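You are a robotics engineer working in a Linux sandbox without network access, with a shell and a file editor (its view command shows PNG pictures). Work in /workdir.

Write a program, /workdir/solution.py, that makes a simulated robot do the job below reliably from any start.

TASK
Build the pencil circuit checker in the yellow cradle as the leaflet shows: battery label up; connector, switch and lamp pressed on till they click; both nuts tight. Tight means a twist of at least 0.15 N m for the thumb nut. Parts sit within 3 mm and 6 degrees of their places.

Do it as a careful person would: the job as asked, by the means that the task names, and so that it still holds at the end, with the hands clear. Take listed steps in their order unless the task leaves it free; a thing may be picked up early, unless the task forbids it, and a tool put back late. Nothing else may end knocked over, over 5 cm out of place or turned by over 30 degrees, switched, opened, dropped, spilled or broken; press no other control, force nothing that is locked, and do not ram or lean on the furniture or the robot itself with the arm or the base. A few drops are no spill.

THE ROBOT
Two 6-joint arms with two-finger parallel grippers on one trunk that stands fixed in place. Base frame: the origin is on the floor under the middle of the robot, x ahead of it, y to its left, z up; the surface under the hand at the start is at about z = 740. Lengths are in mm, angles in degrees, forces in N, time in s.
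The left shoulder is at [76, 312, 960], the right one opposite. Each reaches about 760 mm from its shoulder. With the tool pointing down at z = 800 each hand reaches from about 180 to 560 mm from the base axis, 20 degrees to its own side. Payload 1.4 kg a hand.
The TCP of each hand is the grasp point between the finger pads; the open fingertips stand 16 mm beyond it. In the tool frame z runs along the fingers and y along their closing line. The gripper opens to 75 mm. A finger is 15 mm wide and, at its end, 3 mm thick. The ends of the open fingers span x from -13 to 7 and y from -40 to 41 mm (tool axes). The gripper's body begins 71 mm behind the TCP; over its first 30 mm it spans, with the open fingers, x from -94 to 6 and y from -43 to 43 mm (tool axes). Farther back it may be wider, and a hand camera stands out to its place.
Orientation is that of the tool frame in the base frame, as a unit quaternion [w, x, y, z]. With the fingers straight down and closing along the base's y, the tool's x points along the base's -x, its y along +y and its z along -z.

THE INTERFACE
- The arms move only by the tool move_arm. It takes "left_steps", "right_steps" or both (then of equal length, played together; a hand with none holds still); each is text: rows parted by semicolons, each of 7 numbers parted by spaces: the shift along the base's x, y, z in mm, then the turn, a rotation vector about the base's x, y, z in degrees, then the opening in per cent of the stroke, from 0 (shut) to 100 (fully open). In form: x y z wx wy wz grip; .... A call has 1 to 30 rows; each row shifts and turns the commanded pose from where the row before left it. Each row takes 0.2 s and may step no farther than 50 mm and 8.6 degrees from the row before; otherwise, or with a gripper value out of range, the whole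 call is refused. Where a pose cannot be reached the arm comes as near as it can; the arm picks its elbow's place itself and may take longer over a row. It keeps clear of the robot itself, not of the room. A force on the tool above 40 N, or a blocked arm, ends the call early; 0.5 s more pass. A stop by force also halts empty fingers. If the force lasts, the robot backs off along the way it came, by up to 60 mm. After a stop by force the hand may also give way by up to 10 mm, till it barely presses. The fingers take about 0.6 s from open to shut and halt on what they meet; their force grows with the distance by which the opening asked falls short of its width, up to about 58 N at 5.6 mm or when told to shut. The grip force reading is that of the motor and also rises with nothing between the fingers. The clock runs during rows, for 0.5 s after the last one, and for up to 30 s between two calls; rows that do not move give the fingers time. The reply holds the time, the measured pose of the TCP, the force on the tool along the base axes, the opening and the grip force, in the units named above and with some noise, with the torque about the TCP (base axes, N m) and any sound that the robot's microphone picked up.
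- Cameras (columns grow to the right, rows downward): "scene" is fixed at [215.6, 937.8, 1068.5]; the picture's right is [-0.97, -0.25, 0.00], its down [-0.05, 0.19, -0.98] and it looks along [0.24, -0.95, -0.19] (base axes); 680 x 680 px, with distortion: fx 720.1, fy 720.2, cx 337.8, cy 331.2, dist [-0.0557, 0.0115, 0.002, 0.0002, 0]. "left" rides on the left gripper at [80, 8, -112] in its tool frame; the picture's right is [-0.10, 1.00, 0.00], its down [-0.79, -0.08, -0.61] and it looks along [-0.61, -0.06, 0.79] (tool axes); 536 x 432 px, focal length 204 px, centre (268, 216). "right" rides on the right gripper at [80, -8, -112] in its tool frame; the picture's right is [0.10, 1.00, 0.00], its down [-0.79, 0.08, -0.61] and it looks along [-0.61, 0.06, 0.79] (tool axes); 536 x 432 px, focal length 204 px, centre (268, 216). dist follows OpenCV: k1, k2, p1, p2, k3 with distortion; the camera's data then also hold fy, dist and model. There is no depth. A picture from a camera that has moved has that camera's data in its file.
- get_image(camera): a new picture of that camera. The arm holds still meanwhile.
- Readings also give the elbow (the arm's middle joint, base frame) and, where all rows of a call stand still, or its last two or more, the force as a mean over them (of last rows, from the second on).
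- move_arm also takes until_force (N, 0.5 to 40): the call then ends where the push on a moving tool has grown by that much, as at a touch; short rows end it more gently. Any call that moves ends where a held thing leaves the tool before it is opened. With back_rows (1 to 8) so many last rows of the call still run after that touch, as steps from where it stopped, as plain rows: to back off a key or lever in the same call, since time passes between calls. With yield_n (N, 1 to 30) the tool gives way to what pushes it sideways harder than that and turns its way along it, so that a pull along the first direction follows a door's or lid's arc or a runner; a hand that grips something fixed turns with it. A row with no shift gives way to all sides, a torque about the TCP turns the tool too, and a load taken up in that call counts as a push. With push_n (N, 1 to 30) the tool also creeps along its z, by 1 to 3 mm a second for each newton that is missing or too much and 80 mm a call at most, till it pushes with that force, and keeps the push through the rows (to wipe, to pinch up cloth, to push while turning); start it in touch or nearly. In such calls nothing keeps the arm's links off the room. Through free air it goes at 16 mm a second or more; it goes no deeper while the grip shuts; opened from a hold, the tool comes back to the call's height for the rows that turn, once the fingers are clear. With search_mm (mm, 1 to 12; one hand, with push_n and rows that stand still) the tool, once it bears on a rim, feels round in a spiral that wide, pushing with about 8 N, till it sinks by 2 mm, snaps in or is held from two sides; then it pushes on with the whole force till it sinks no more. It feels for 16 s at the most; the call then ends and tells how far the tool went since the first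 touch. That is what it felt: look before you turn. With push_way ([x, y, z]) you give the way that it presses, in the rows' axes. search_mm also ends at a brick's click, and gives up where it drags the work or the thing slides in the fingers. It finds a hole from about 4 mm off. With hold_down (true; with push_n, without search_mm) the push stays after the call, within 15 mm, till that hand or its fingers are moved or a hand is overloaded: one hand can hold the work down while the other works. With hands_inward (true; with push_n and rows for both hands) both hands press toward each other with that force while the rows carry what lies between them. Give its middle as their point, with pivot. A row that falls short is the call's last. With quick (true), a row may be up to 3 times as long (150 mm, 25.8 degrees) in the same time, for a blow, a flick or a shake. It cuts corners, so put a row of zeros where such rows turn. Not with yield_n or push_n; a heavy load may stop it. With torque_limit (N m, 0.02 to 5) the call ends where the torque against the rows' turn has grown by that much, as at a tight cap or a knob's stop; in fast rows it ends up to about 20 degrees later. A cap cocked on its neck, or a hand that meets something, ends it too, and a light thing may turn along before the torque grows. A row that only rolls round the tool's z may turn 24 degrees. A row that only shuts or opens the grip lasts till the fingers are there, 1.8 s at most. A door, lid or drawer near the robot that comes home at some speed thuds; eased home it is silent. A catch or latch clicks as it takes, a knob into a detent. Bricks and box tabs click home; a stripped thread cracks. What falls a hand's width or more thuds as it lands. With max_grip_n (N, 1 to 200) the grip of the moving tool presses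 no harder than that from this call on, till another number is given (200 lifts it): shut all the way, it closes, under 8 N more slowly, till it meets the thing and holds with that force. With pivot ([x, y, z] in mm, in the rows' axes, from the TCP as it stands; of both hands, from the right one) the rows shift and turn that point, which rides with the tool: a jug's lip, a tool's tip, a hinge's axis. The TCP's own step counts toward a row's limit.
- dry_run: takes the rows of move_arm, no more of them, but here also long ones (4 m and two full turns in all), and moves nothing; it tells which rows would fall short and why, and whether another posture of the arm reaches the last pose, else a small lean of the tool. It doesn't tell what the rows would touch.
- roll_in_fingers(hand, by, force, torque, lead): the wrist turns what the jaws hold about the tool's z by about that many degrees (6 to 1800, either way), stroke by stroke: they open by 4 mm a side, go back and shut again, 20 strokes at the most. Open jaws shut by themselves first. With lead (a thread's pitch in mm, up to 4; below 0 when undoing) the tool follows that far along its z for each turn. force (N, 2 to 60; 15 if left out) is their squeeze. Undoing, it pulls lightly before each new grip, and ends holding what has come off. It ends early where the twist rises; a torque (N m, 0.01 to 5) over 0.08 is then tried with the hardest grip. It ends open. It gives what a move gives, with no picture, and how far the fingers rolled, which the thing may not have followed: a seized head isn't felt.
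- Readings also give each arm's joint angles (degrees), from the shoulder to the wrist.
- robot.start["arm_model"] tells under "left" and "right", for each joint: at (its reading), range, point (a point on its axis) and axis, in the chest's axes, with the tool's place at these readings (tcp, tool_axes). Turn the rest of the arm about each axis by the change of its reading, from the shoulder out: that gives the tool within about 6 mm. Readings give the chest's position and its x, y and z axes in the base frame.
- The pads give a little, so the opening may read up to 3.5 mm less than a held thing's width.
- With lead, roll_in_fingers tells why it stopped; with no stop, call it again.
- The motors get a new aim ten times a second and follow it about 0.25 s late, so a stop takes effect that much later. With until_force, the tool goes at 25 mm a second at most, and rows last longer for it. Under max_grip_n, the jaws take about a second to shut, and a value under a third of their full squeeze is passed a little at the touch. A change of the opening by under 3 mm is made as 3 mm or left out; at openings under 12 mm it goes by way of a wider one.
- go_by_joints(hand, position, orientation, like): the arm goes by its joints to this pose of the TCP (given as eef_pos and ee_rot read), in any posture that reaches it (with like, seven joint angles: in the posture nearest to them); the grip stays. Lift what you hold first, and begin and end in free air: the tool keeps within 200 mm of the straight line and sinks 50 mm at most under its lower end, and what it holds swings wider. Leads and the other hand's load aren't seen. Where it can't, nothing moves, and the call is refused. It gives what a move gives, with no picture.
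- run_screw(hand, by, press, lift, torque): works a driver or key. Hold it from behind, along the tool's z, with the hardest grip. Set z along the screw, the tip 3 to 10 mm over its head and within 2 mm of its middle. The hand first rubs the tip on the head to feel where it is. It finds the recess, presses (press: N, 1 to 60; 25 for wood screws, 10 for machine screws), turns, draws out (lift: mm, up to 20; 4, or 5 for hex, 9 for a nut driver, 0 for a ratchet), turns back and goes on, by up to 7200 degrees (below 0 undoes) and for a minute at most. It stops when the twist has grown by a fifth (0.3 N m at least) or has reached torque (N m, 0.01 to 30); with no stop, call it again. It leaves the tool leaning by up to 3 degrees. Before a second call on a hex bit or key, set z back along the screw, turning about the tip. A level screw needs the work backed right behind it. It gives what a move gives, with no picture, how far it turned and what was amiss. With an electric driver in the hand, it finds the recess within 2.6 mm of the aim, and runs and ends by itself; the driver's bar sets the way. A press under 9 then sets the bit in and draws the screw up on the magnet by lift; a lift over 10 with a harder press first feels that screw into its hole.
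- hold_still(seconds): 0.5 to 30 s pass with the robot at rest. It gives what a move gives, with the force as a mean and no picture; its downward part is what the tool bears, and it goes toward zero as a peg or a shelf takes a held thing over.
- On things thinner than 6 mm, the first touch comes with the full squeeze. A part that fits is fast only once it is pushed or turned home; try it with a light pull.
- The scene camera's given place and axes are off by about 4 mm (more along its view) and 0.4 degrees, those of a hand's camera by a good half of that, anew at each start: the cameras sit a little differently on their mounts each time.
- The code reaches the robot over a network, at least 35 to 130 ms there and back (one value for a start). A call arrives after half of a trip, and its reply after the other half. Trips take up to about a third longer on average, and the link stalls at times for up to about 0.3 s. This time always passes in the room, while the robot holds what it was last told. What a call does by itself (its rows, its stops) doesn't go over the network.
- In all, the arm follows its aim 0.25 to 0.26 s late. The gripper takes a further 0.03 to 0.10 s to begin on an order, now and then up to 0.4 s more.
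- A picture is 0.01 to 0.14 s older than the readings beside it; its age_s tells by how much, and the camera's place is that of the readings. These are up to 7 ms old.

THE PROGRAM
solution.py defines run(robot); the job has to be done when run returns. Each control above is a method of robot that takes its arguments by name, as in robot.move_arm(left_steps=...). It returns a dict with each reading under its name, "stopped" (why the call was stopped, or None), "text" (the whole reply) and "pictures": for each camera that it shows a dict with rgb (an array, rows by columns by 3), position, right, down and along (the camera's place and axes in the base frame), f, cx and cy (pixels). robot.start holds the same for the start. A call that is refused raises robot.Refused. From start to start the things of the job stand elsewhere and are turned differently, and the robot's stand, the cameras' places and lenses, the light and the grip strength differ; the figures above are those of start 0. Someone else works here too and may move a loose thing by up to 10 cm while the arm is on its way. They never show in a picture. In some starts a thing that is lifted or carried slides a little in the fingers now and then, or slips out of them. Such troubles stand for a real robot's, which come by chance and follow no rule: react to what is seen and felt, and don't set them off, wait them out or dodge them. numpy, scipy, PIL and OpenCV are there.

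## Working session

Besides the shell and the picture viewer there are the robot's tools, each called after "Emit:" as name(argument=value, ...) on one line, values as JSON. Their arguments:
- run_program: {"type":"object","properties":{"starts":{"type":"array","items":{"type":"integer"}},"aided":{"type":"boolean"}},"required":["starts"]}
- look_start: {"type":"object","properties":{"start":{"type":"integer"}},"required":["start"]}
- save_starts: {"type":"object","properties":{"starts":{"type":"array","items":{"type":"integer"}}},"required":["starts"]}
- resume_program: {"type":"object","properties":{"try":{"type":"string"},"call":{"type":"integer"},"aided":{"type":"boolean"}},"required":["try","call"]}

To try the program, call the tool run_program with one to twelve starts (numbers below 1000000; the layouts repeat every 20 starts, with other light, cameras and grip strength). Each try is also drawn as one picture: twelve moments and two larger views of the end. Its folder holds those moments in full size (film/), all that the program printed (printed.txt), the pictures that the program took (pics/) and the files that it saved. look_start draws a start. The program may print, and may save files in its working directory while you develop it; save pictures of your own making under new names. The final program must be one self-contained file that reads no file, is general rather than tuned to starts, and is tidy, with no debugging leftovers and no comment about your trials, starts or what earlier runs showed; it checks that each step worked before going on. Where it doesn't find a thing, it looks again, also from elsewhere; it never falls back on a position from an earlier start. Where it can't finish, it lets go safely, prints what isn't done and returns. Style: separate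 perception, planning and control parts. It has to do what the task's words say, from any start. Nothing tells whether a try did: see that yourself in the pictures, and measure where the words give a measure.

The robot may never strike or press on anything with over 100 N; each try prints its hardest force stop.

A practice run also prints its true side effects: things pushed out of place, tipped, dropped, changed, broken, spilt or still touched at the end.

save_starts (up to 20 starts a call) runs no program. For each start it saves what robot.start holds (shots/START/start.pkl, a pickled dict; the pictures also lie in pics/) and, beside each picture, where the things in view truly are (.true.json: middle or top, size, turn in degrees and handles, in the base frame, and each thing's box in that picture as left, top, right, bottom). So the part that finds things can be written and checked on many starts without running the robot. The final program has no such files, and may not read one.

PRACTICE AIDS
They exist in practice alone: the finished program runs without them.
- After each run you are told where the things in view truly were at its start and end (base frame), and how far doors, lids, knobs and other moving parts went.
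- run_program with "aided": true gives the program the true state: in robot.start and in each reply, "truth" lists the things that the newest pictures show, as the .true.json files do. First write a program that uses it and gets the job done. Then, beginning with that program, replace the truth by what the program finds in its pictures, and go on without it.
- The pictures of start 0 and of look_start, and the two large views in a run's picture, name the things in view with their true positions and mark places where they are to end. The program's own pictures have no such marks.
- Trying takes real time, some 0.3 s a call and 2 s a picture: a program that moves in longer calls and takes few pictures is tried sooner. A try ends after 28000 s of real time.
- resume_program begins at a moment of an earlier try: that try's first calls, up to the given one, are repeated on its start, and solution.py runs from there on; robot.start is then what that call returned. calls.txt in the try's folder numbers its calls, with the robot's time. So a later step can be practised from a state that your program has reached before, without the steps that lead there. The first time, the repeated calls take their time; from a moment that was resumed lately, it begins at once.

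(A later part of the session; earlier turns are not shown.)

```bash
cd /workdir; cat src/a_geom.py src/b_models.py src/c_view.py
```

```text
"""Builds the pencil circuit checker in its cradle.

The arms' own readings are several degrees off, so every hand picture is registered to the
grid printed on the work mat.  Cradle, fingers and parts are then measured by fitting solid
models to the picture, and each move is corrected by what the camera sees.

Lengths are in mm and angles in degrees.  A pose is a 4 x 4 matrix.  Unless said otherwise,
poses are in the mat frame: origin in the middle of the mat's surface, z up, x along the cradle
from its sockets to its far stud.
"""
import itertools

import cv2
import numpy as np
from scipy.spatial import ConvexHull
from scipy.spatial.transform import Rotation

# ======================================================================================
# Geometry
# ======================================================================================


def rot(vector):
    """Rotation matrix of a rotation vector."""
    return cv2.Rodrigues(np.radians(np.asarray(vector, float)))[0]


def rot_vector(matrix):
    return np.degrees(Rotation.from_matrix(matrix[:3, :3]).as_rotvec())


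def pose(place=(0, 0, 0), turn=(0, 0, 0)):
    """Pose from a place and a rotation vector or matrix."""
    result = np.eye(4)
    result[:3, :3] = rot(turn) if np.ndim(turn) == 1 else turn
    result[:3, 3] = place
    return result


def inv(frame):
    return pose(-frame[:3, :3].T @ frame[:3, 3], frame[:3, :3].T)


def apply(frame, points):
    return np.asarray(points, float) @ frame[:3, :3].T + frame[:3, 3]


def shifted(frame, shift):
    return pose(frame[:3, 3] + shift, frame[:3, :3])


def raised(frame, height):
    return shifted(frame, (0, 0, height))


def moved(frame, step):
    """The pose after a shift and a turn about its own origin, both along the outer axes."""
    return pose(frame[:3, 3] + step[:3], rot(step[3:]) @ frame[:3, :3])


def step_between(start, end):
    return np.r_[end[:3, 3] - start[:3, 3], rot_vector(end[:3, :3] @ start[:3, :3].T)]


def yaw_of(frame, axis=0):
    return np.degrees(np.arctan2(frame[1, axis], frame[0, axis]))


def wrap(value, period=360.0):
    return (value + period / 2) % period - period / 2


def norm(vector):
    return float(np.linalg.norm(vector))


def unit(vectors):
    return vectors / np.maximum(np.linalg.norm(vectors, axis=-1, keepdims=True), 1e-9)


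class Solid:
    """A convex body of one colour, with its face planes and points along its edges."""

    def __init__(self, corners, colour, spacing=1.2):
        self.corners = np.array(corners, float)
        self.colour = colour
        hull = ConvexHull(self.corners)
        _, first, face = np.unique(hull.equations.round(3) + 0.0, axis=0, return_index=True,
                                   return_inverse=True)
        self.planes = hull.equations[first]
        samples = []
        for i, neighbours in enumerate(hull.neighbors):
            for k, j in enumerate(neighbours):
                if i < j and face[i] != face[j]:
                    a, b = self.corners[np.delete(hull.simplices[i], k)]
                    count = max(1, int(norm(b - a) / spacing))
                    rest = np.r_[unit(b - a), hull.equations[i, :3], hull.equations[j, :3]]
                    share = (np.arange(count)[:, None] + 0.5) / count
                    samples.append(np.c_[a + share * (b - a), np.tile(rest, (count, 1))])
        self.points, self.ways, self.side_a, self.side_b = np.hsplit(np.vstack(samples), 4)
        self.sharp = (self.side_a * self.side_b).sum(1) < 0.6

    def edges_seen(self, eye):
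        """Which edge points lie on the outline, and which on creases facing the eye."""
        to_eye = unit(eye - self.points)
        a, b = (to_eye * self.side_a).sum(1), (to_eye * self.side_b).sum(1)
        return a * b < 0, self.sharp & (np.minimum(a, b) > 0.12)

    def entry(self, eye, rays):
        """For each ray, the multiple of it at which it enters the solid (inf if it misses)."""
        slope = rays @ self.planes[:, :3].T.astype(rays.dtype)
        slope[slope == 0] = 1e-9
        reach = (-self.planes[:, :3] @ eye - self.planes[:, 3]).astype(rays.dtype) / slope
        enter = np.where(slope < 0, reach, 0).max(1)
        leave = np.where(slope > 0, reach, np.inf).min(1)
        return np.where(enter < leave, enter, np.inf)

    def distance(self, points):
        """A lower bound on each point's distance from the solid; negative inside."""
        return (points @ self.planes[:, :3].T + self.planes[:, 3]).max(1)


def box(xs, ys, zs, colour):
    return Solid(list(itertools.product(xs, ys, zs)), colour)


def turned(profile, colour, centre=(0, 0), axis=2, sides=20):
    """A body of revolution from (height, radius) pairs."""
    angles = np.arange(sides) * 2 * np.pi / sides
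    corners = [(centre[0] + r * np.cos(a), centre[1] + r * np.sin(a), h)
               for h, r in profile for a in angles]
    return Solid(np.roll(corners, axis + 1, axis=1), colour)


# ======================================================================================
# Models of the kit, the work board and the gripper
# ======================================================================================

GREEN, BLACK, WHITE, RED, BLUE, YELLOW, BRASS, WOOD, STEEL = range(9)

GRID_PITCH = 10.0
HEAVY_LINE_AT = (0.0, 30.0)             # every fifth line from these is heavy
MAT_HALF = np.array([150.0, 330.0])
TABLE_LEVEL = -12.0
TABLE_IN_BASE = 740.0

STUDS_X = (-44.0, 50.0)
STUD_TOP = 42.0
THREAD_PITCH = 1.0
NOTCH_Y = 23.0
SOCKET_X = -88.0


def cradle_solids():
    solids = [box((-103, 60), (-29.7, 29.7), (0, 5), YELLOW),
              box((-103, -73), (0, 29.7), (5, 14), BLACK),
              box((-103, -73), (-29.7, 0), (5, 14), WHITE),
              box((-29.2, -26.3), (-15.8, 15.8), (5, 13.9), YELLOW)]
    for side in (1, -1):
        solids += [box((-26, 18), (13.8 * side, 15.7 * side), (5, 9), YELLOW),
                   box((-60.9, -56.6), (16.1 * side, 29.9 * side), (5, 22), YELLOW),
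                   box((23.2, 39.3), (5 * side, 9 * side), (5, 5.05), RED)]
        solids += [turned([(14, 2.05), (14.05, 2.05)], STEEL, (SOCKET_X, y * side), sides=10) for y in (10, 20)]
    for x in STUDS_X:
        solids += [box((x - 9.7, x + 9.7), (-8, 8), (5, 22), YELLOW),
                   turned([(22, 2.95), (STUD_TOP - 0.8, 2.95), (STUD_TOP, 2.2)], STEEL, (x, 0), sides=10)]
        for side in (1, -1):
            y = NOTCH_Y * side
            solids += [box((x + 7.7 * side, x + 9.7 * side), (-8, 8), (22, 26.8), YELLOW),
                       box((x - 5, x + 5), (y - 6.9, y + 6.9), (5, 15.5), YELLOW)]
            solids += [box((x - 5, x + 5), (y + 4.7 * lip, y + 6.9 * lip), (15.5, 21.2), YELLOW) for lip in (1, -1)]
    return solids


CRADLE = cradle_solids()
CRADLE_MIDDLE = np.array([-8.0, 0.0, 8.0])      # of its yellow area
JIG = [box((-71, 28), (30.3, 36.3), (0, 4), WOOD), box((-71, 28), (-36.3, -30.3), (0, 4), WOOD),
       box((-109.3, -103.3), (-22, 22), (0, 4), WOOD), box((60.3, 66.3), (-22, 22), (0, 4), WOOD)]
BOARD = [box(MAT_HALF[0] * np.array([-1, 1]), MAT_HALF[1] * np.array([-1, 1]), (TABLE_LEVEL, 0), GREEN)]
TABLE = [box((-450, 450), (-700, 700), (TABLE_LEVEL - 30, TABLE_LEVEL), WHITE)]

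# Room that is left to the leaning leaflet behind the board and to the tubs beside it.
KEEP_OUT = [Solid([(x, y, z) for y in (-320, 240) for x, z in ((186, 25), (303, 255), (400, 25))], WHITE),
            box((-250, 300), (430, 700), (TABLE_LEVEL, 85), WHITE),
            box((-250, 400), (-700, -460), (TABLE_LEVEL, 85), WHITE)]

UPRIGHT, UPSIDE_DOWN = (0, 0, 0), (180, 0, 0)
ON_SIDES = [(90, 0, 0), (-90, 0, 0)]
ON_ENDS = [(0, 90, 0), (0, -90, 0)]


class Kind:
    """A kind of thing.  Its first solid is the body that the fingers hold, about its origin.

    rests: the turns in which it can lie on a level surface.
    twins: the turns that leave it looking and working the same.
    jaws: the axes along which the fingers may close on it.
    """

    def __init__(self, name, solids, telltale, rests=(UPRIGHT,), twins=(), jaws=(0, 1, 2)):
        self.name, self.solids, self.telltale, self.jaws = name, solids, telltale, jaws
        self.rests = [rot(turn) for turn in rests]
        self.twins = [pose()] + [pose(turn=turn) for turn in twins]
        self.corners = np.vstack([solid.corners for solid in solids])
        self.radius = np.linalg.norm(self.corners, axis=1).max()

    def resting(self, place, turn, level):
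        """Its pose when it lies so turned on a surface at that level."""
        return pose((place[0], place[1], level - (self.corners @ turn[2]).min()), turn)

    def width(self, axis):
        return float(np.ptp(self.solids[0].corners @ axis))


def plug(name, colour, top, telltale):
    pins = [turned([(-14, 0.7), (-12.8, 1.5), (-6, 1.5)], BRASS, (x, 0), sides=8) for x in (-5, 5)]
    return Kind(name, [box((-9.85, 9.85), (-7.85, 7.85), (-5.9, 5.9), colour)] + top + pins, telltale,
                [UPRIGHT, ON_SIDES[0], ON_ENDS[0]], [(0, 0, 180)], jaws=(0, 1))


BATTERY = Kind("battery",
               [box((-22.8, 22.8), (-12.9, 12.9), (-8.7, 8.7), BLACK),
                box((-18, 10.7), (-11.2, 11.2), (8.7, 8.75), WHITE),
                box((12, 21.6), (-11.8, -2.8), (8.7, 8.75), RED),
                turned([(22.8, 2.8), (25.6, 2.8)], STEEL, (-6.35, 0), axis=0, sides=8),
                turned([(22.8, 4.0), (25.6, 4.0)], STEEL, (6.35, 0), axis=0, sides=8)],
               BLACK, [UPRIGHT, UPSIDE_DOWN] + ON_SIDES + ON_ENDS)
CONNECTOR = Kind("connector",
                 [box((-4.2, 4.2), (-12.8, 12.8), (-7, 7), BLACK),
                  box((-3.9, 3.9), (-12.3, -3.1), (7, 7.05), RED),
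                  turned([(-4.2, 3.8), (-5.6, 3.8)], STEEL, (-6.35, 0), axis=0, sides=8),
                  turned([(-4.2, 2.6), (-5.6, 2.6)], STEEL, (6.35, 0), axis=0, sides=8)],
                 BLACK, [UPRIGHT, UPSIDE_DOWN] + ON_SIDES + ON_ENDS)
PENCIL = Kind("pencil", [turned([(-86, 4.05), (69, 4.05), (85, 0.4)], WOOD, axis=0, sides=6)],
              WOOD, twins=[(angle, 0, 0) for angle in range(60, 360, 60)], jaws=(1,))
BAR = Kind("clamp bar",
           [box((-31, 31), (-7, 7), (-4.45, 4.45), BLUE), turned([(-4.5, 3.55), (4.5, 3.55)], STEEL, sides=12)],
           BLUE, [UPRIGHT, ON_SIDES[0]], [(0, 0, 180), (180, 0, 0), (0, 180, 0)])
NUT = Kind("thumb nut",
           [turned([(-4.9, 11), (4.9, 11)], BRASS, sides=24), turned([(-9, 6.5), (-4.9, 6.5)], BRASS, sides=12),
            turned([(-9.05, 3.1), (4.95, 3.1)], STEEL, sides=12)],
           BRASS, [UPRIGHT, UPSIDE_DOWN, ON_SIDES[0]], [(0, 0, angle) for angle in range(30, 360, 30)])
SWITCH = plug("switch", BLACK, [turned([(5.9, 5), (7.6, 5)], BLACK, sides=12),
                                turned([(7.6, 3.3), (11.8, 3.2)], BLACK, sides=12)], BLACK)
LAMP = plug("lamp", WHITE, [turned([(5.9, 5), (15, 4.8), (16.5, 3.8), (17, 2.3)], RED, sides=12)], RED)
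PENCIL_REST = Kind("pencil rest",
                   [box((-5, 5), (-10, 10), (0, 14), WOOD), box((-5, 5), (5.2, 10), (14, 18), WOOD),
                    box((-5, 5), (-10, -5.2), (14, 18), WOOD)], WOOD, twins=[(0, 0, 180)])
PLUG_REST = Kind("plug rest", [box((-12, 12), (3, 8), (0, 10), WOOD), box((-12, 12), (-8, -3), (0, 10), WOOD)],
                 WOOD, twins=[(0, 0, 180)])
PENCIL_REST_LEVEL = 14.0

# A finger in tool axes: z, its front and back edges in x, and its thickness at the front.
FINGER_SECTIONS = [(15.7, 5.5, -6.0, 2.9), (0.0, 7.4, -18.5, 4.1), (-15.0, 7.8, -28.5, 6.6),
                   (-30.0, 7.7, -41.5, 13.3), (-58.0, 8.4, -75.0, 23.6), (-72.0, 8.4, -94.0, 28.0)]
FINGER_RELIEF = (0.3, 0.3, 0.45, 1.25, 1.25, 1.25)
PALM = [box((-96, 12), (-66, 66), (-105, -66), BLACK), box((-82, -6), (-38, 38), (-270, -105), BLACK)]


def finger_solids(side):
    rings = [[(x, side * y, z) for x, y in ((front, gap), (front, thick), (back, gap), (back, min(thick, 5.0)))]
             for (z, front, back, thick), gap in zip(FINGER_SECTIONS, FINGER_RELIEF)]
    return [Solid(lower + upper, BLACK) for lower, upper in zip(rings, rings[1:])]


FINGERS = {side: finger_solids(side) for side in (1, -1)}


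def gripper_bodies(tool, opening):
    return [(FINGERS[side], tool @ pose((0, side * opening / 2, 0))) for side in FINGERS] + [(PALM, tool)]


def support_level(place):
    return 0.0 if np.all(np.abs(place[:2]) < MAT_HALF) else TABLE_LEVEL


# ======================================================================================
# Perception: pictures and model fitting
# ======================================================================================


class View:
    """A picture with the pose of its camera (x right, y down, z along the view)."""

    def __init__(self, picture, camera=None):
        self.rgb = np.asarray(picture["rgb"], np.float32)
        self.focal = picture["f"]
        self.centre = np.array([picture["cx"], picture["cy"]]) - 0.5
        axes = np.c_[picture["right"], picture["down"], picture["along"]]
        self.told = pose(picture["position"], Rotation.from_matrix(axes).as_matrix())
        self.camera = self.told if camera is None else camera
        self.registered = False
        self.screens = []
        self._colours = None

    @property
    def eye(self):
        return self.camera[:3, 3]

    @property
    def colours(self):
        if self._colours is None:
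            self._colours = classify(self.rgb)
        return self._colours

    def project(self, points):
        local = (points - self.eye) @ self.camera[:3, :3]
        return self.centre + self.focal * local[..., :2] / np.maximum(local[..., 2:], 1.0)

    def local_rays(self, pixels):
        return np.c_[(pixels - self.centre) / self.focal, np.ones(len(pixels))]

    def rays(self, pixels):
        return self.local_rays(pixels) @ self.camera[:3, :3].T

    def on_plane(self, pixels, height):
        rays = self.rays(pixels)
        return self.eye + rays * ((height - self.eye[2]) / np.minimum(rays[:, 2:], -1e-3))

    def inside(self, pixels, margin=3):
        size = np.array(self.rgb.shape[1::-1])
        return np.all((pixels >= margin) & (pixels < size - 1 - margin), axis=-1)


def hidden(eye, points, bodies, slack=0.4):
    """Which points lie behind one of the bodies, each given as (solids, pose)."""
    result = np.zeros(len(points), bool)
    limit = 1 - slack / np.linalg.norm(points - eye, axis=1)
    for solids, frame in bodies:
        local_eye = apply(inv(frame), eye)
        rays = ((points - eye) @ frame[:3, :3]).astype(np.float32)
        for solid in solids:
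            result |= solid.entry(local_eye, rays) < limit
    return result


def visible_edges(view, solids, frame, screens):
    """Points (model frame) on the edges that show, and their normals in the picture."""
    eye = apply(inv(frame), view.eye)
    seen = [np.logical_or(*solid.edges_seen(eye)) for solid in solids]
    points = np.vstack([solid.points[s] for solid, s in zip(solids, seen)])
    ways = np.vstack([solid.ways[s] for solid, s in zip(solids, seen)])
    keep = view.inside(view.project(apply(frame, points)))
    points, ways = points[keep], ways[keep]
    world = apply(frame, points)
    across = unit(np.cross(ways @ frame[:3, :3].T, world - view.eye))
    keep = ~hidden(view.eye, world, [(solids, frame)])
    for side in (-1.2, 1.2):
        keep &= ~hidden(view.eye, world + side * across, screens, slack=4.0)
    points, ways, world = points[keep], ways[keep], world[keep]
    along = unit(view.project(apply(frame, points + ways)) - view.project(world))
    return points, np.c_[-along[:, 1], along[:, 0]]


def nearest_edges(view, pixels, normals, reach):
    """Offset along each normal to the likeliest colour step, and the strength of that step."""
    offsets = np.arange(-reach - 1, reach + 1.01, 0.5)
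    profile = 0
    for slide in (-1, 0, 1):
        where = (pixels + slide * normals[:, ::-1] * (1, -1))[:, None] + offsets[:, None] * normals[:, None]
        profile = profile + cv2.remap(view.rgb, where.astype(np.float32), None, cv2.INTER_CUBIC,
                                      borderMode=cv2.BORDER_REPLICATE) / 3
    step = np.linalg.norm(profile[:, 2:] - profile[:, :-2], axis=2)
    before, here, after = step[:, :-2], step[:, 1:-1], step[:, 2:]
    offsets = offsets[2:-2]
    merit = np.sqrt(here) * ((here >= before) & (here > after)) * np.exp(-0.7 * (offsets / reach) ** 2)
    best = np.arange(len(pixels)), merit.argmax(1)
    curve = np.minimum(before[best] - 2 * here[best] + after[best], -1e-6)
    fine = np.clip(0.25 * (before[best] - after[best]) / curve, -0.25, 0.25)
    return offsets[best[1]] + fine, here[best] * (merit[best] > 0)
```

```bash
cd /workdir; cat dev/base.py dev/kin.py dev/viz.py dev/loc0.py; cat solution.py | tail -80
```

```text
import numpy as np, pickle, os, time
from scipy.spatial.transform import Rotation as Rot
def q2R(q): return Rot.from_quat([q[1],q[2],q[3],q[0]]).as_matrix()
def rv(v): return Rot.from_rotvec(np.radians(v)).as_matrix()
def logR(R): return np.degrees(Rot.from_matrix(R).as_rotvec())
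DOWN=np.diag([-1.,1,-1])
def tool(yaw=0,pitch=0,roll=0): return rv([0,0,yaw])@rv([0,pitch,0])@rv([roll,0,0])@DOWN
LOG=[]
class Hand:
    def __init__(s,robot,side):
        s.r=robot; s.side=side; s.last=robot.start
        s.p,s.R=s.meas(); s.g=100
    def meas(s): return np.array(s.last[s.side+'_eef_pos']),q2R(s.last[s.side+'_ee_rot'])
    def rows(s,p,R,g=None,step=35,turn=7,hold=0):
        g=s.g if g is None else g
        d=np.array(p)-s.p; w=logR(R@s.R.T)
        n=int(max(1,np.ceil(np.linalg.norm(d)/step),np.ceil(np.linalg.norm(w)/turn)))
        return [list(d/n)+list(w/n)+[g]]*n+[[0]*6+[g]]*hold
    def send(s,rows,**kw):
        t='; '.join(' '.join('%.3f'%v for v in r) for r in rows)
        t0=time.time()
        s.last=s.r.move_arm(**{s.side+'_steps':t},**kw)
        for r in rows: s.p=s.p+r[:3]; s.R=rv(r[3:6])@s.R; s.g=r[6]
        p,R=s.meas(); L=s.last
        print('%s t=%.1f cmd'%(s.side,L['t']),s.p.round(1),'err',(p-s.p).round(1),logR(R@s.R.T).round(1),'F',L[s.side+'_ft_force'],'w',L[s.side+'_gripper_width'],L['stopped'],list(L.get('pictures',{})),'%.1fs'%(time.time()-t0))
        LOG.append(dict(kind='move',side=s.side,cp=s.p.copy(),cR=s.R.copy(),reply=L))
        return L
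    def go(s,p,R=None,g=None,step=35,turn=7,hold=0,**kw):
        return s.send(s.rows(p,s.R if R is None else R,g,step,turn,hold),**kw)
    def pic(s,cam=None):
        t0=time.time()
        L=s.r.get_image(camera=cam or s.side)
        print('pic',len(LOG),'%.1fs'%(time.time()-t0))
        LOG.append(dict(kind='pic',side=s.side,cp=s.p.copy(),cR=s.R.copy(),reply=L,last={k:v for k,v in s.last.items() if k!='pictures'}))
        return L
def save(): pickle.dump(LOG,open('log.pkl','wb'))
import numpy as np
from scipy.spatial.transform import Rotation as Rot
def rodr(a,t):
    K=np.array([[0,-a[2],a[1]],[a[2],0,-a[0]],[-a[1],a[0],0]])
    return np.eye(3)+np.sin(t)*K+(1-np.cos(t))*K@K
class Kin:
    def __init__(s,start,side):
        m=start['arm_model'][side]; s.idx=[i for i,a in enumerate(m['axis']) if np.linalg.norm(a)>.5]
        C=np.array(start['chest axes']).T; c=np.array(start['chest position'])
        s.at=np.array(m['at'])[s.idx]; s.rng=np.array(m['range'])[s.idx]
        s.pt=np.array(m['point'])[s.idx]@C.T+c; s.ax=np.array(m['axis'])[s.idx]@C.T; s.ax/=np.linalg.norm(s.ax,axis=1)[:,None]
        s.tcp=C@m['tcp']+c; s.R0=Rot.from_matrix(C@np.array(m['tool_axes']).T).as_matrix()
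    def fk(s,q):
        R=np.eye(3); t=np.zeros(3); P=[];A=[]
        for i in range(6):
            P.append(R@s.pt[i]+t); A.append(R@s.ax[i])
            Ri=rodr(s.ax[i],np.radians(q[i]-s.at[i])); t=t+R@(s.pt[i]-Ri@s.pt[i]); R=R@Ri
        return R@s.tcp+t,R@s.R0,np.array(P),np.array(A)
    def ik(s,p,R,q=None):
        q=(s.at if q is None else np.array(q)).copy()
        for it in range(60):
            pp,RR,P,A=s.fk(q)
            e=np.r_[p-pp,200*Rot.from_matrix(R@RR.T).as_rotvec()]
            if np.linalg.norm(e)<.05: break
            J=np.r_[np.cross(A,pp-P).T,200*A.T]
            dq=np.linalg.solve(J.T@J+100*np.eye(6),J.T@e); dq*=min(1,.4/max(1e-9,abs(dq).max()))
            q=np.clip(q+np.degrees(dq),s.rng[:,0],s.rng[:,1])
        return q,np.linalg.norm(e)
import pickle, numpy as np, cv2
def load(run): 
    import glob
    return pickle.load(open(glob.glob(f'/workdir/runs/{run:03d}_*')[0]+'/log.pkl','rb'))
def pic(e): return list(e['reply']['pictures'].values())[0]
def proj(p,X):
    d=np.asarray(X)-p['position']; z=d@p['along']
    return np.stack([p['cx']+p['f']*(d@p['right'])/z,p['cy']+p['f']*(d@p['down'])/z],-1)
def rect(p,o,u,v,w,h,s):
    a,b=np.meshgrid((np.arange(int(w*s))/s-w/2),(np.arange(int(h*s))/s-h/2))
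    X=np.asarray(o)+a[...,None]*np.asarray(u)+b[...,None]*np.asarray(v)
    m=proj(p,X).astype(np.float32)
    return cv2.remap(p['rgb'],m[...,0],m[...,1],cv2.INTER_CUBIC)
def wr(n,im): cv2.imwrite('/workdir/v/'+n,np.ascontiguousarray(im[...,::-1]) if im.ndim==3 else im)
def grid(ims,n):
    ims=list(ims); 
    while len(ims)%n: ims.append(np.zeros_like(ims[0]))
    return np.vstack([np.hstack(ims[i:i+n]) for i in range(0,len(ims),n)])
import sys; sys.path.insert(0,'dev')
from viz import *; from base import rv,logR
from scipy.spatial.transform import Rotation as Rot
def green_mask(rgb):
    f=cv2.GaussianBlur(rgb.astype(np.float32),(0,0),1.0)
    r,g,b=f[...,0],f[...,1],f[...,2]
    m=((g-r)>0.18*g+3)&(g>b*1.0)
    return m
def ridges(rgb):
    m=green_mask(rgb).astype(np.uint8)
    m=cv2.morphologyEx(m,cv2.MORPH_CLOSE,np.ones((3,3),np.uint8))
    m=cv2.erode(m,np.ones((7,7),np.uint8),borderValue=0,borderType=cv2.BORDER_CONSTANT)>0
    I=np.log(rgb.astype(np.float32)@np.float32([.4,.45,.15])+8)
    I=cv2.GaussianBlur(I,(0,0),0.8)
    gy,gx=np.gradient(I)
    xx=cv2.Sobel(I,-1,2,0)/4; yy=cv2.Sobel(I,-1,0,2)/4; xy=cv2.Sobel(I,-1,1,1)/4
    rt=np.hypot((xx-yy)/2,xy); lam=(xx+yy)/2-rt
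    th=0.5*np.arctan2(-2*xy,-(xx-yy)); nx,ny=np.cos(th),np.sin(th)
    t=-(gx*nx+gy*ny)/np.minimum(lam,-1e-6)
    ok=m&(abs(t)<.6)&(lam<-.02)&(2*rt>-.6*lam)
    y,x=np.nonzero(ok)
    return np.c_[x+(t*nx)[ok],y+(t*ny)[ok]],np.c_[nx[ok],ny[ok]],-lam[ok]
def locate(p,R0=None,t0=None,off=0.5,verbose=False,pitch=(10,10)):
    pts,nrm,s=ridges(p['rgb'])
    f=p['f']; d=np.c_[(pts[:,0]+off-p['cx'])/f,(pts[:,1]+off-p['cy'])/f,np.ones(len(pts))]
    R=Rot.from_matrix(np.c_[p['right'],p['down'],p['along']]).as_matrix() if R0 is None else R0
    t=np.array(p['position'])-[0,0,752] if t0 is None else t0.copy()
    N=np.cross(d,np.c_[-nrm[:,1],nrm[:,0],np.zeros(len(d))]); N/=np.linalg.norm(N,axis=1)[:,None]
    W=N@R.T; ax=(abs(W[:,1])>abs(W[:,0])).astype(int); i=np.arange(len(d)); P=np.array(pitch)[ax]
    D=d@R.T; X=D[:,:2]/np.maximum(-D[:,2:],.05)*t[2]; rr=np.hypot(*X.T); c0=np.median(X[rr<=np.quantile(rr,.6)],0)
    dist=np.hypot(*(X-c0).T); near=np.argsort(dist)[:2500:3]; best=(0,)
    hs=t[2]*(1+np.arange(-.12,.121,.02)); ys=np.radians(np.arange(-8,8.1,1.))
    for a in (-5,-2.5,0,2.5,5):
        for b in (-5,-2.5,0,2.5,5):
            Rk=rv([a,b,0])@R; D=d[near]@Rk.T; S=D[:,:2]/-D[:,2:]; Z=[]
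            for k,e in enumerate((np.c_[np.cos(ys),-np.sin(ys)],np.c_[np.sin(ys),np.cos(ys)])):
                ph=(hs[:,None,None]*(e@S[ax[near]==k].T)[None]*(2*np.pi/pitch[k])).astype(np.float32)
                Z.append(np.cos(ph).sum(-1)+1j*np.sin(ph).sum(-1))
            sc=abs(Z[0])+abs(Z[1]); j=np.unravel_index(sc.argmax(),sc.shape)
            if sc[j]>best[0]: best=(sc[j],rv([0,0,np.degrees(ys[j[1]])])@Rk,hs[j[0]],[Z[0][j],Z[1][j]])
    _,R,t[2],Z=best; R1=R.copy()
    for a in (0,1):
        ph=-np.angle(Z[a])/2/np.pi*pitch[a]; t[a]+=(ph-t[a]+5)%10-5
    r0=dist[near].max()
    for it,(rad,sc) in enumerate([(1,3),(1,1.5),(1.4,1.5),(2,1),(3,.8),(5,.6),(9,.5),(9,.4),(9,.4),(9,.4)]):
        D=d@R.T; lam=t[2]/-D[:,2]; X=t+D*lam[:,None]; r=(X[i,ax]+P/2)%P-P/2
        E=np.eye(3)[ax]; G=E.copy(); G[:,2]=D[i,ax]/-D[:,2]
        mmpx=lam*np.linalg.norm((G@R)[:,:2],axis=1)/f
        J=np.c_[G,np.cross(D*lam[:,None],G)]/mmpx[:,None]; r=r/mmpx
        w=(dist<r0*rad)*(mmpx<2.5)/(1+(r/sc)**2)**2
        H=J.T@(J*w[:,None]); dx=-np.linalg.solve(H,J.T@(w*r)); t+=dx[:3]; R=Rot.from_rotvec(dx[3:]).as_matrix()@R
    good=(w>.3)
    if verbose: print(len(pts),'inl %.2f rms %.2f'%(good.sum()/(w>0).sum(),np.sqrt(np.mean(r[good]**2))),'vp err',logR(R@R1.T).round(2),'sd',(.25*np.sqrt(np.diag(np.linalg.inv(H))))[:3].round(3),end=' ')
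    return R,t,dict(X=X,ax=ax,s=s,good=good,r=r,pts=pts,nrm=nrm,mmpx=mmpx)
def posed(p,R,t,off=.5):
    return dict(p,position=t,right=R[:,0],down=R[:,1],along=R[:,2],cx=p['cx']-off,cy=p['cy']-off)
if False:
    L=load(4)
    for i in (15,17,19,21,23,25,27,29,31,33,44,46,48,50,52,54,56,58,60):
        p=pic(L[i]); t0=p['position']-[325,55,752]
        R,t,e=locate(p,t0=t0,verbose=True)
        R0=np.c_[p['right'],p['down'],p['along']]
        ph=[]
        for a in (0,1):
            m=e['good']&(e['ax']==a); k=np.round(e['X'][m,a]/10).astype(int)%5
            ph.append(int(np.argmax([e['s'][m][k==j].sum() for j in range(5)])))
        print(i,(t-t0).round(1),logR(R@R0.T).round(2),ph)
def heavy(p,R,t):
    q=posed(p,R,t)
    m=cv2.erode(cv2.morphologyEx(green_mask(p['rgb']).astype(np.uint8),cv2.MORPH_CLOSE,np.ones((3,3),np.uint8)),np.ones((7,7),np.uint8),borderValue=0,borderType=cv2.BORDER_CONSTANT)>0
    I=np.log(p['rgb'].astype(np.float32)@np.float32([.4,.45,.15])+8)
    w=m.astype(np.float32); I=I-cv2.GaussianBlur(I*w,(0,0),4)/np.maximum(cv2.GaussianBlur(w,(0,0),4),1e-3)
    y,x=np.nonzero(m); D=np.c_[(x-q['cx'])/p['f'],(y-q['cy'])/p['f'],np.ones(len(x))]@R.T
    lam=t[2]/-D[:,2]; X=t+D*lam[:,None]; ok=(lam>0)&(lam<300); out=[]
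    for a in (0,1):
        k=np.round(X[:,a]/10); on=ok&(abs(X[:,a]-10*k)<.8); k=k.astype(int)%5
        out.append(np.array([I[y,x][on&(k==j)].mean() for j in range(5)]))
    return out
def full(p,board):
    t0=p['position']-[*board,752]
    R,t,e=locate(p,t0=t0)
    h=heavy(p,R,t)
    for a,ph in ((0,0),(1,3)):
        t[a]+=10*(ph-np.argmax(h[a])); t[a]=t0[a]+(t[a]-t0[a]+25)%50-25
    return R,t,h,e['good'].mean()
        d=np.array(p)-s.p; w=logR(R@s.R.T)
        n=int(max(1,np.ceil(np.linalg.norm(d)/step),np.ceil(np.linalg.norm(w)/turn)))
        return [list(d/n)+list(w/n)+[g]]*n+[[0]*6+[g]]*hold
    def send(s,rows,**kw):
        t='; '.join(' '.join('%.3f'%v for v in r) for r in rows)
        t0=time.time()
        s.last=s.r.move_arm(**{s.side+'_steps':t},**kw)
        for r in rows: s.p=s.p+r[:3]; s.R=rv(r[3:6])@s.R; s.g=r[6]
        p,R=s.meas(); L=s.last
        print('%s t=%.1f cmd'%(s.side,L['t']),s.p.round(1),'err',(p-s.p).round(1),logR(R@s.R.T).round(1),'F',L[s.side+'_ft_force'],'w',L[s.side+'_gripper_width'],L['stopped'],list(L.get('pictures',{})),'%.1fs'%(time.time()-t0))
        LOG.append(dict(kind='move',side=s.side,cp=s.p.copy(),cR=s.R.copy(),reply=L))
        return L
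    def go(s,p,R=None,g=None,step=35,turn=7,hold=0,**kw):
        return s.send(s.rows(p,s.R if R is None else R,g,step,turn,hold),**kw)
    def pic(s,cam=None):
        t0=time.time()
        L=s.r.get_image(camera=cam or s.side)
        print('pic',len(LOG),'%.1fs'%(time.time()-t0))
        LOG.append(dict(kind='pic',side=s.side,cp=s.p.copy(),cR=s.R.copy(),reply=L,last={k:v for k,v in s.last.items() if k!='pictures'}))
        return L
def save(): pickle.dump(LOG,open('log.pkl','wb'))
import numpy as np
from scipy.spatial.transform import Rotation as Rot
def rodr(a,t):
    K=np.array([[0,-a[2],a[1]],[a[2],0,-a[0]],[-a[1],a[0],0]])
    return np.eye(3)+np.sin(t)*K+(1-np.cos(t))*K@K
class Kin:
    def __init__(s,start,side):
        m=start['arm_model'][side]; s.idx=[i for i,a in enumerate(m['axis']) if np.linalg.norm(a)>.5]
        C=np.array(start['chest axes']).T; c=np.array(start['chest position'])
        s.at=np.array(m['at'])[s.idx]; s.rng=np.array(m['range'])[s.idx]
        s.pt=np.array(m['point'])[s.idx]@C.T+c; s.ax=np.array(m['axis'])[s.idx]@C.T; s.ax/=np.linalg.norm(s.ax,axis=1)[:,None]
        s.tcp=C@m['tcp']+c; s.R0=Rot.from_matrix(C@np.array(m['tool_axes']).T).as_matrix()
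    def fk(s,q):
        R=np.eye(3); t=np.zeros(3); P=[];A=[]
        for i in range(6):
            P.append(R@s.pt[i]+t); A.append(R@s.ax[i])
            Ri=rodr(s.ax[i],np.radians(q[i]-s.at[i])); t=t+R@(s.pt[i]-Ri@s.pt[i]); R=R@Ri
        return R@s.tcp+t,R@s.R0,np.array(P),np.array(A)
    def ik(s,p,R,q=None):
        q=(s.at if q is None else np.array(q)).copy()
        for it in range(60):
            pp,RR,P,A=s.fk(q)
            e=np.r_[p-pp,200*Rot.from_matrix(R@RR.T).as_rotvec()]
            if np.linalg.norm(e)<.05: break
            J=np.r_[np.cross(A,pp-P).T,200*A.T]
            dq=np.linalg.solve(J.T@J+100*np.eye(6),J.T@e); dq*=min(1,.4/max(1e-9,abs(dq).max()))
            q=np.clip(q+np.degrees(dq),s.rng[:,0],s.rng[:,1])
        return q,np.linalg.norm(e)
def views(c):
    # camera place, yaw, pitch
    return [(c+[-95,0,75],0,-35),(c+[-125,0,50],0,-60),(c+[-65,-50,70],70,-40),(c+[-30,-75,45],80,-65),(c+[45,-75,45],80,-65),(c+[20,-40,85],70,-35),(c+[70,-40,85],70,-35),(c+[-30,0,90],0,-30),(c+[30,0,90],0,-30)]
def run(robot):
    h=Hand(robot,'right'); l=Hand(robot,'left'); k=Kin(robot.start,'right')
    T={t['name']:np.array(t['centre']) for t in robot.start['truth']}
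    def cam(c,yaw,pitch):
        R=tool(yaw,pitch); p=c-R@[80,-8,-112]
        q,e=k.ik(p,R,np.array(h.last['right_joint angles'])[k.idx])
        if e>1: print('unreachable',c,yaw,pitch,q); return
        z=max(h.p[2],p[2])+40
        h.send(h.rows([*h.p[:2],z],h.R)); h.go([*p[:2],z],R); h.go(p,R,hold=1); h.pic()
    try:
        l.go([250,450,1000],tool())
        c=T['checker cradle']*[1,1,0]+[0,0,752]
        for v in views(c): cam(*v)
        for n,yaws in (('plug-in lamp',(-20,40)),('plug-in switch',(-20,30))):
            c=T[n]*[1,1,0]+[0,0,752]
            for yaw in yaws: cam(c+rv([0,0,yaw])@[-62,0,33],yaw,-66)
        h.go([400,-150,950],tool(0))
        l.go([400,10,900],tool(-80,-50))
        h.go([400,-50,930],tool(0)); l.pic(); h.pic()
        h.go([400,-50,930],tool(0),g=0,hold=4); l.pic(); h.pic()
        h.go([400,-80,930],tool(-70),g=0); l.pic(); h.pic()
        h.go([400,-80,930],tool(-70),g=35,hold=4); l.pic(); h.pic()
        l.go([250,450,1000],tool())
        h.go([400,-120,800],tool(0)); h.pic()
        for d in ([1,0,0],[0,1,0],[0,0,1]):
            for s in (1,1,1,1,-1,-1,-1,-1,-1,-1):
                h.go(h.p+np.array(d)*s); h.pic()
    finally: save()
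```

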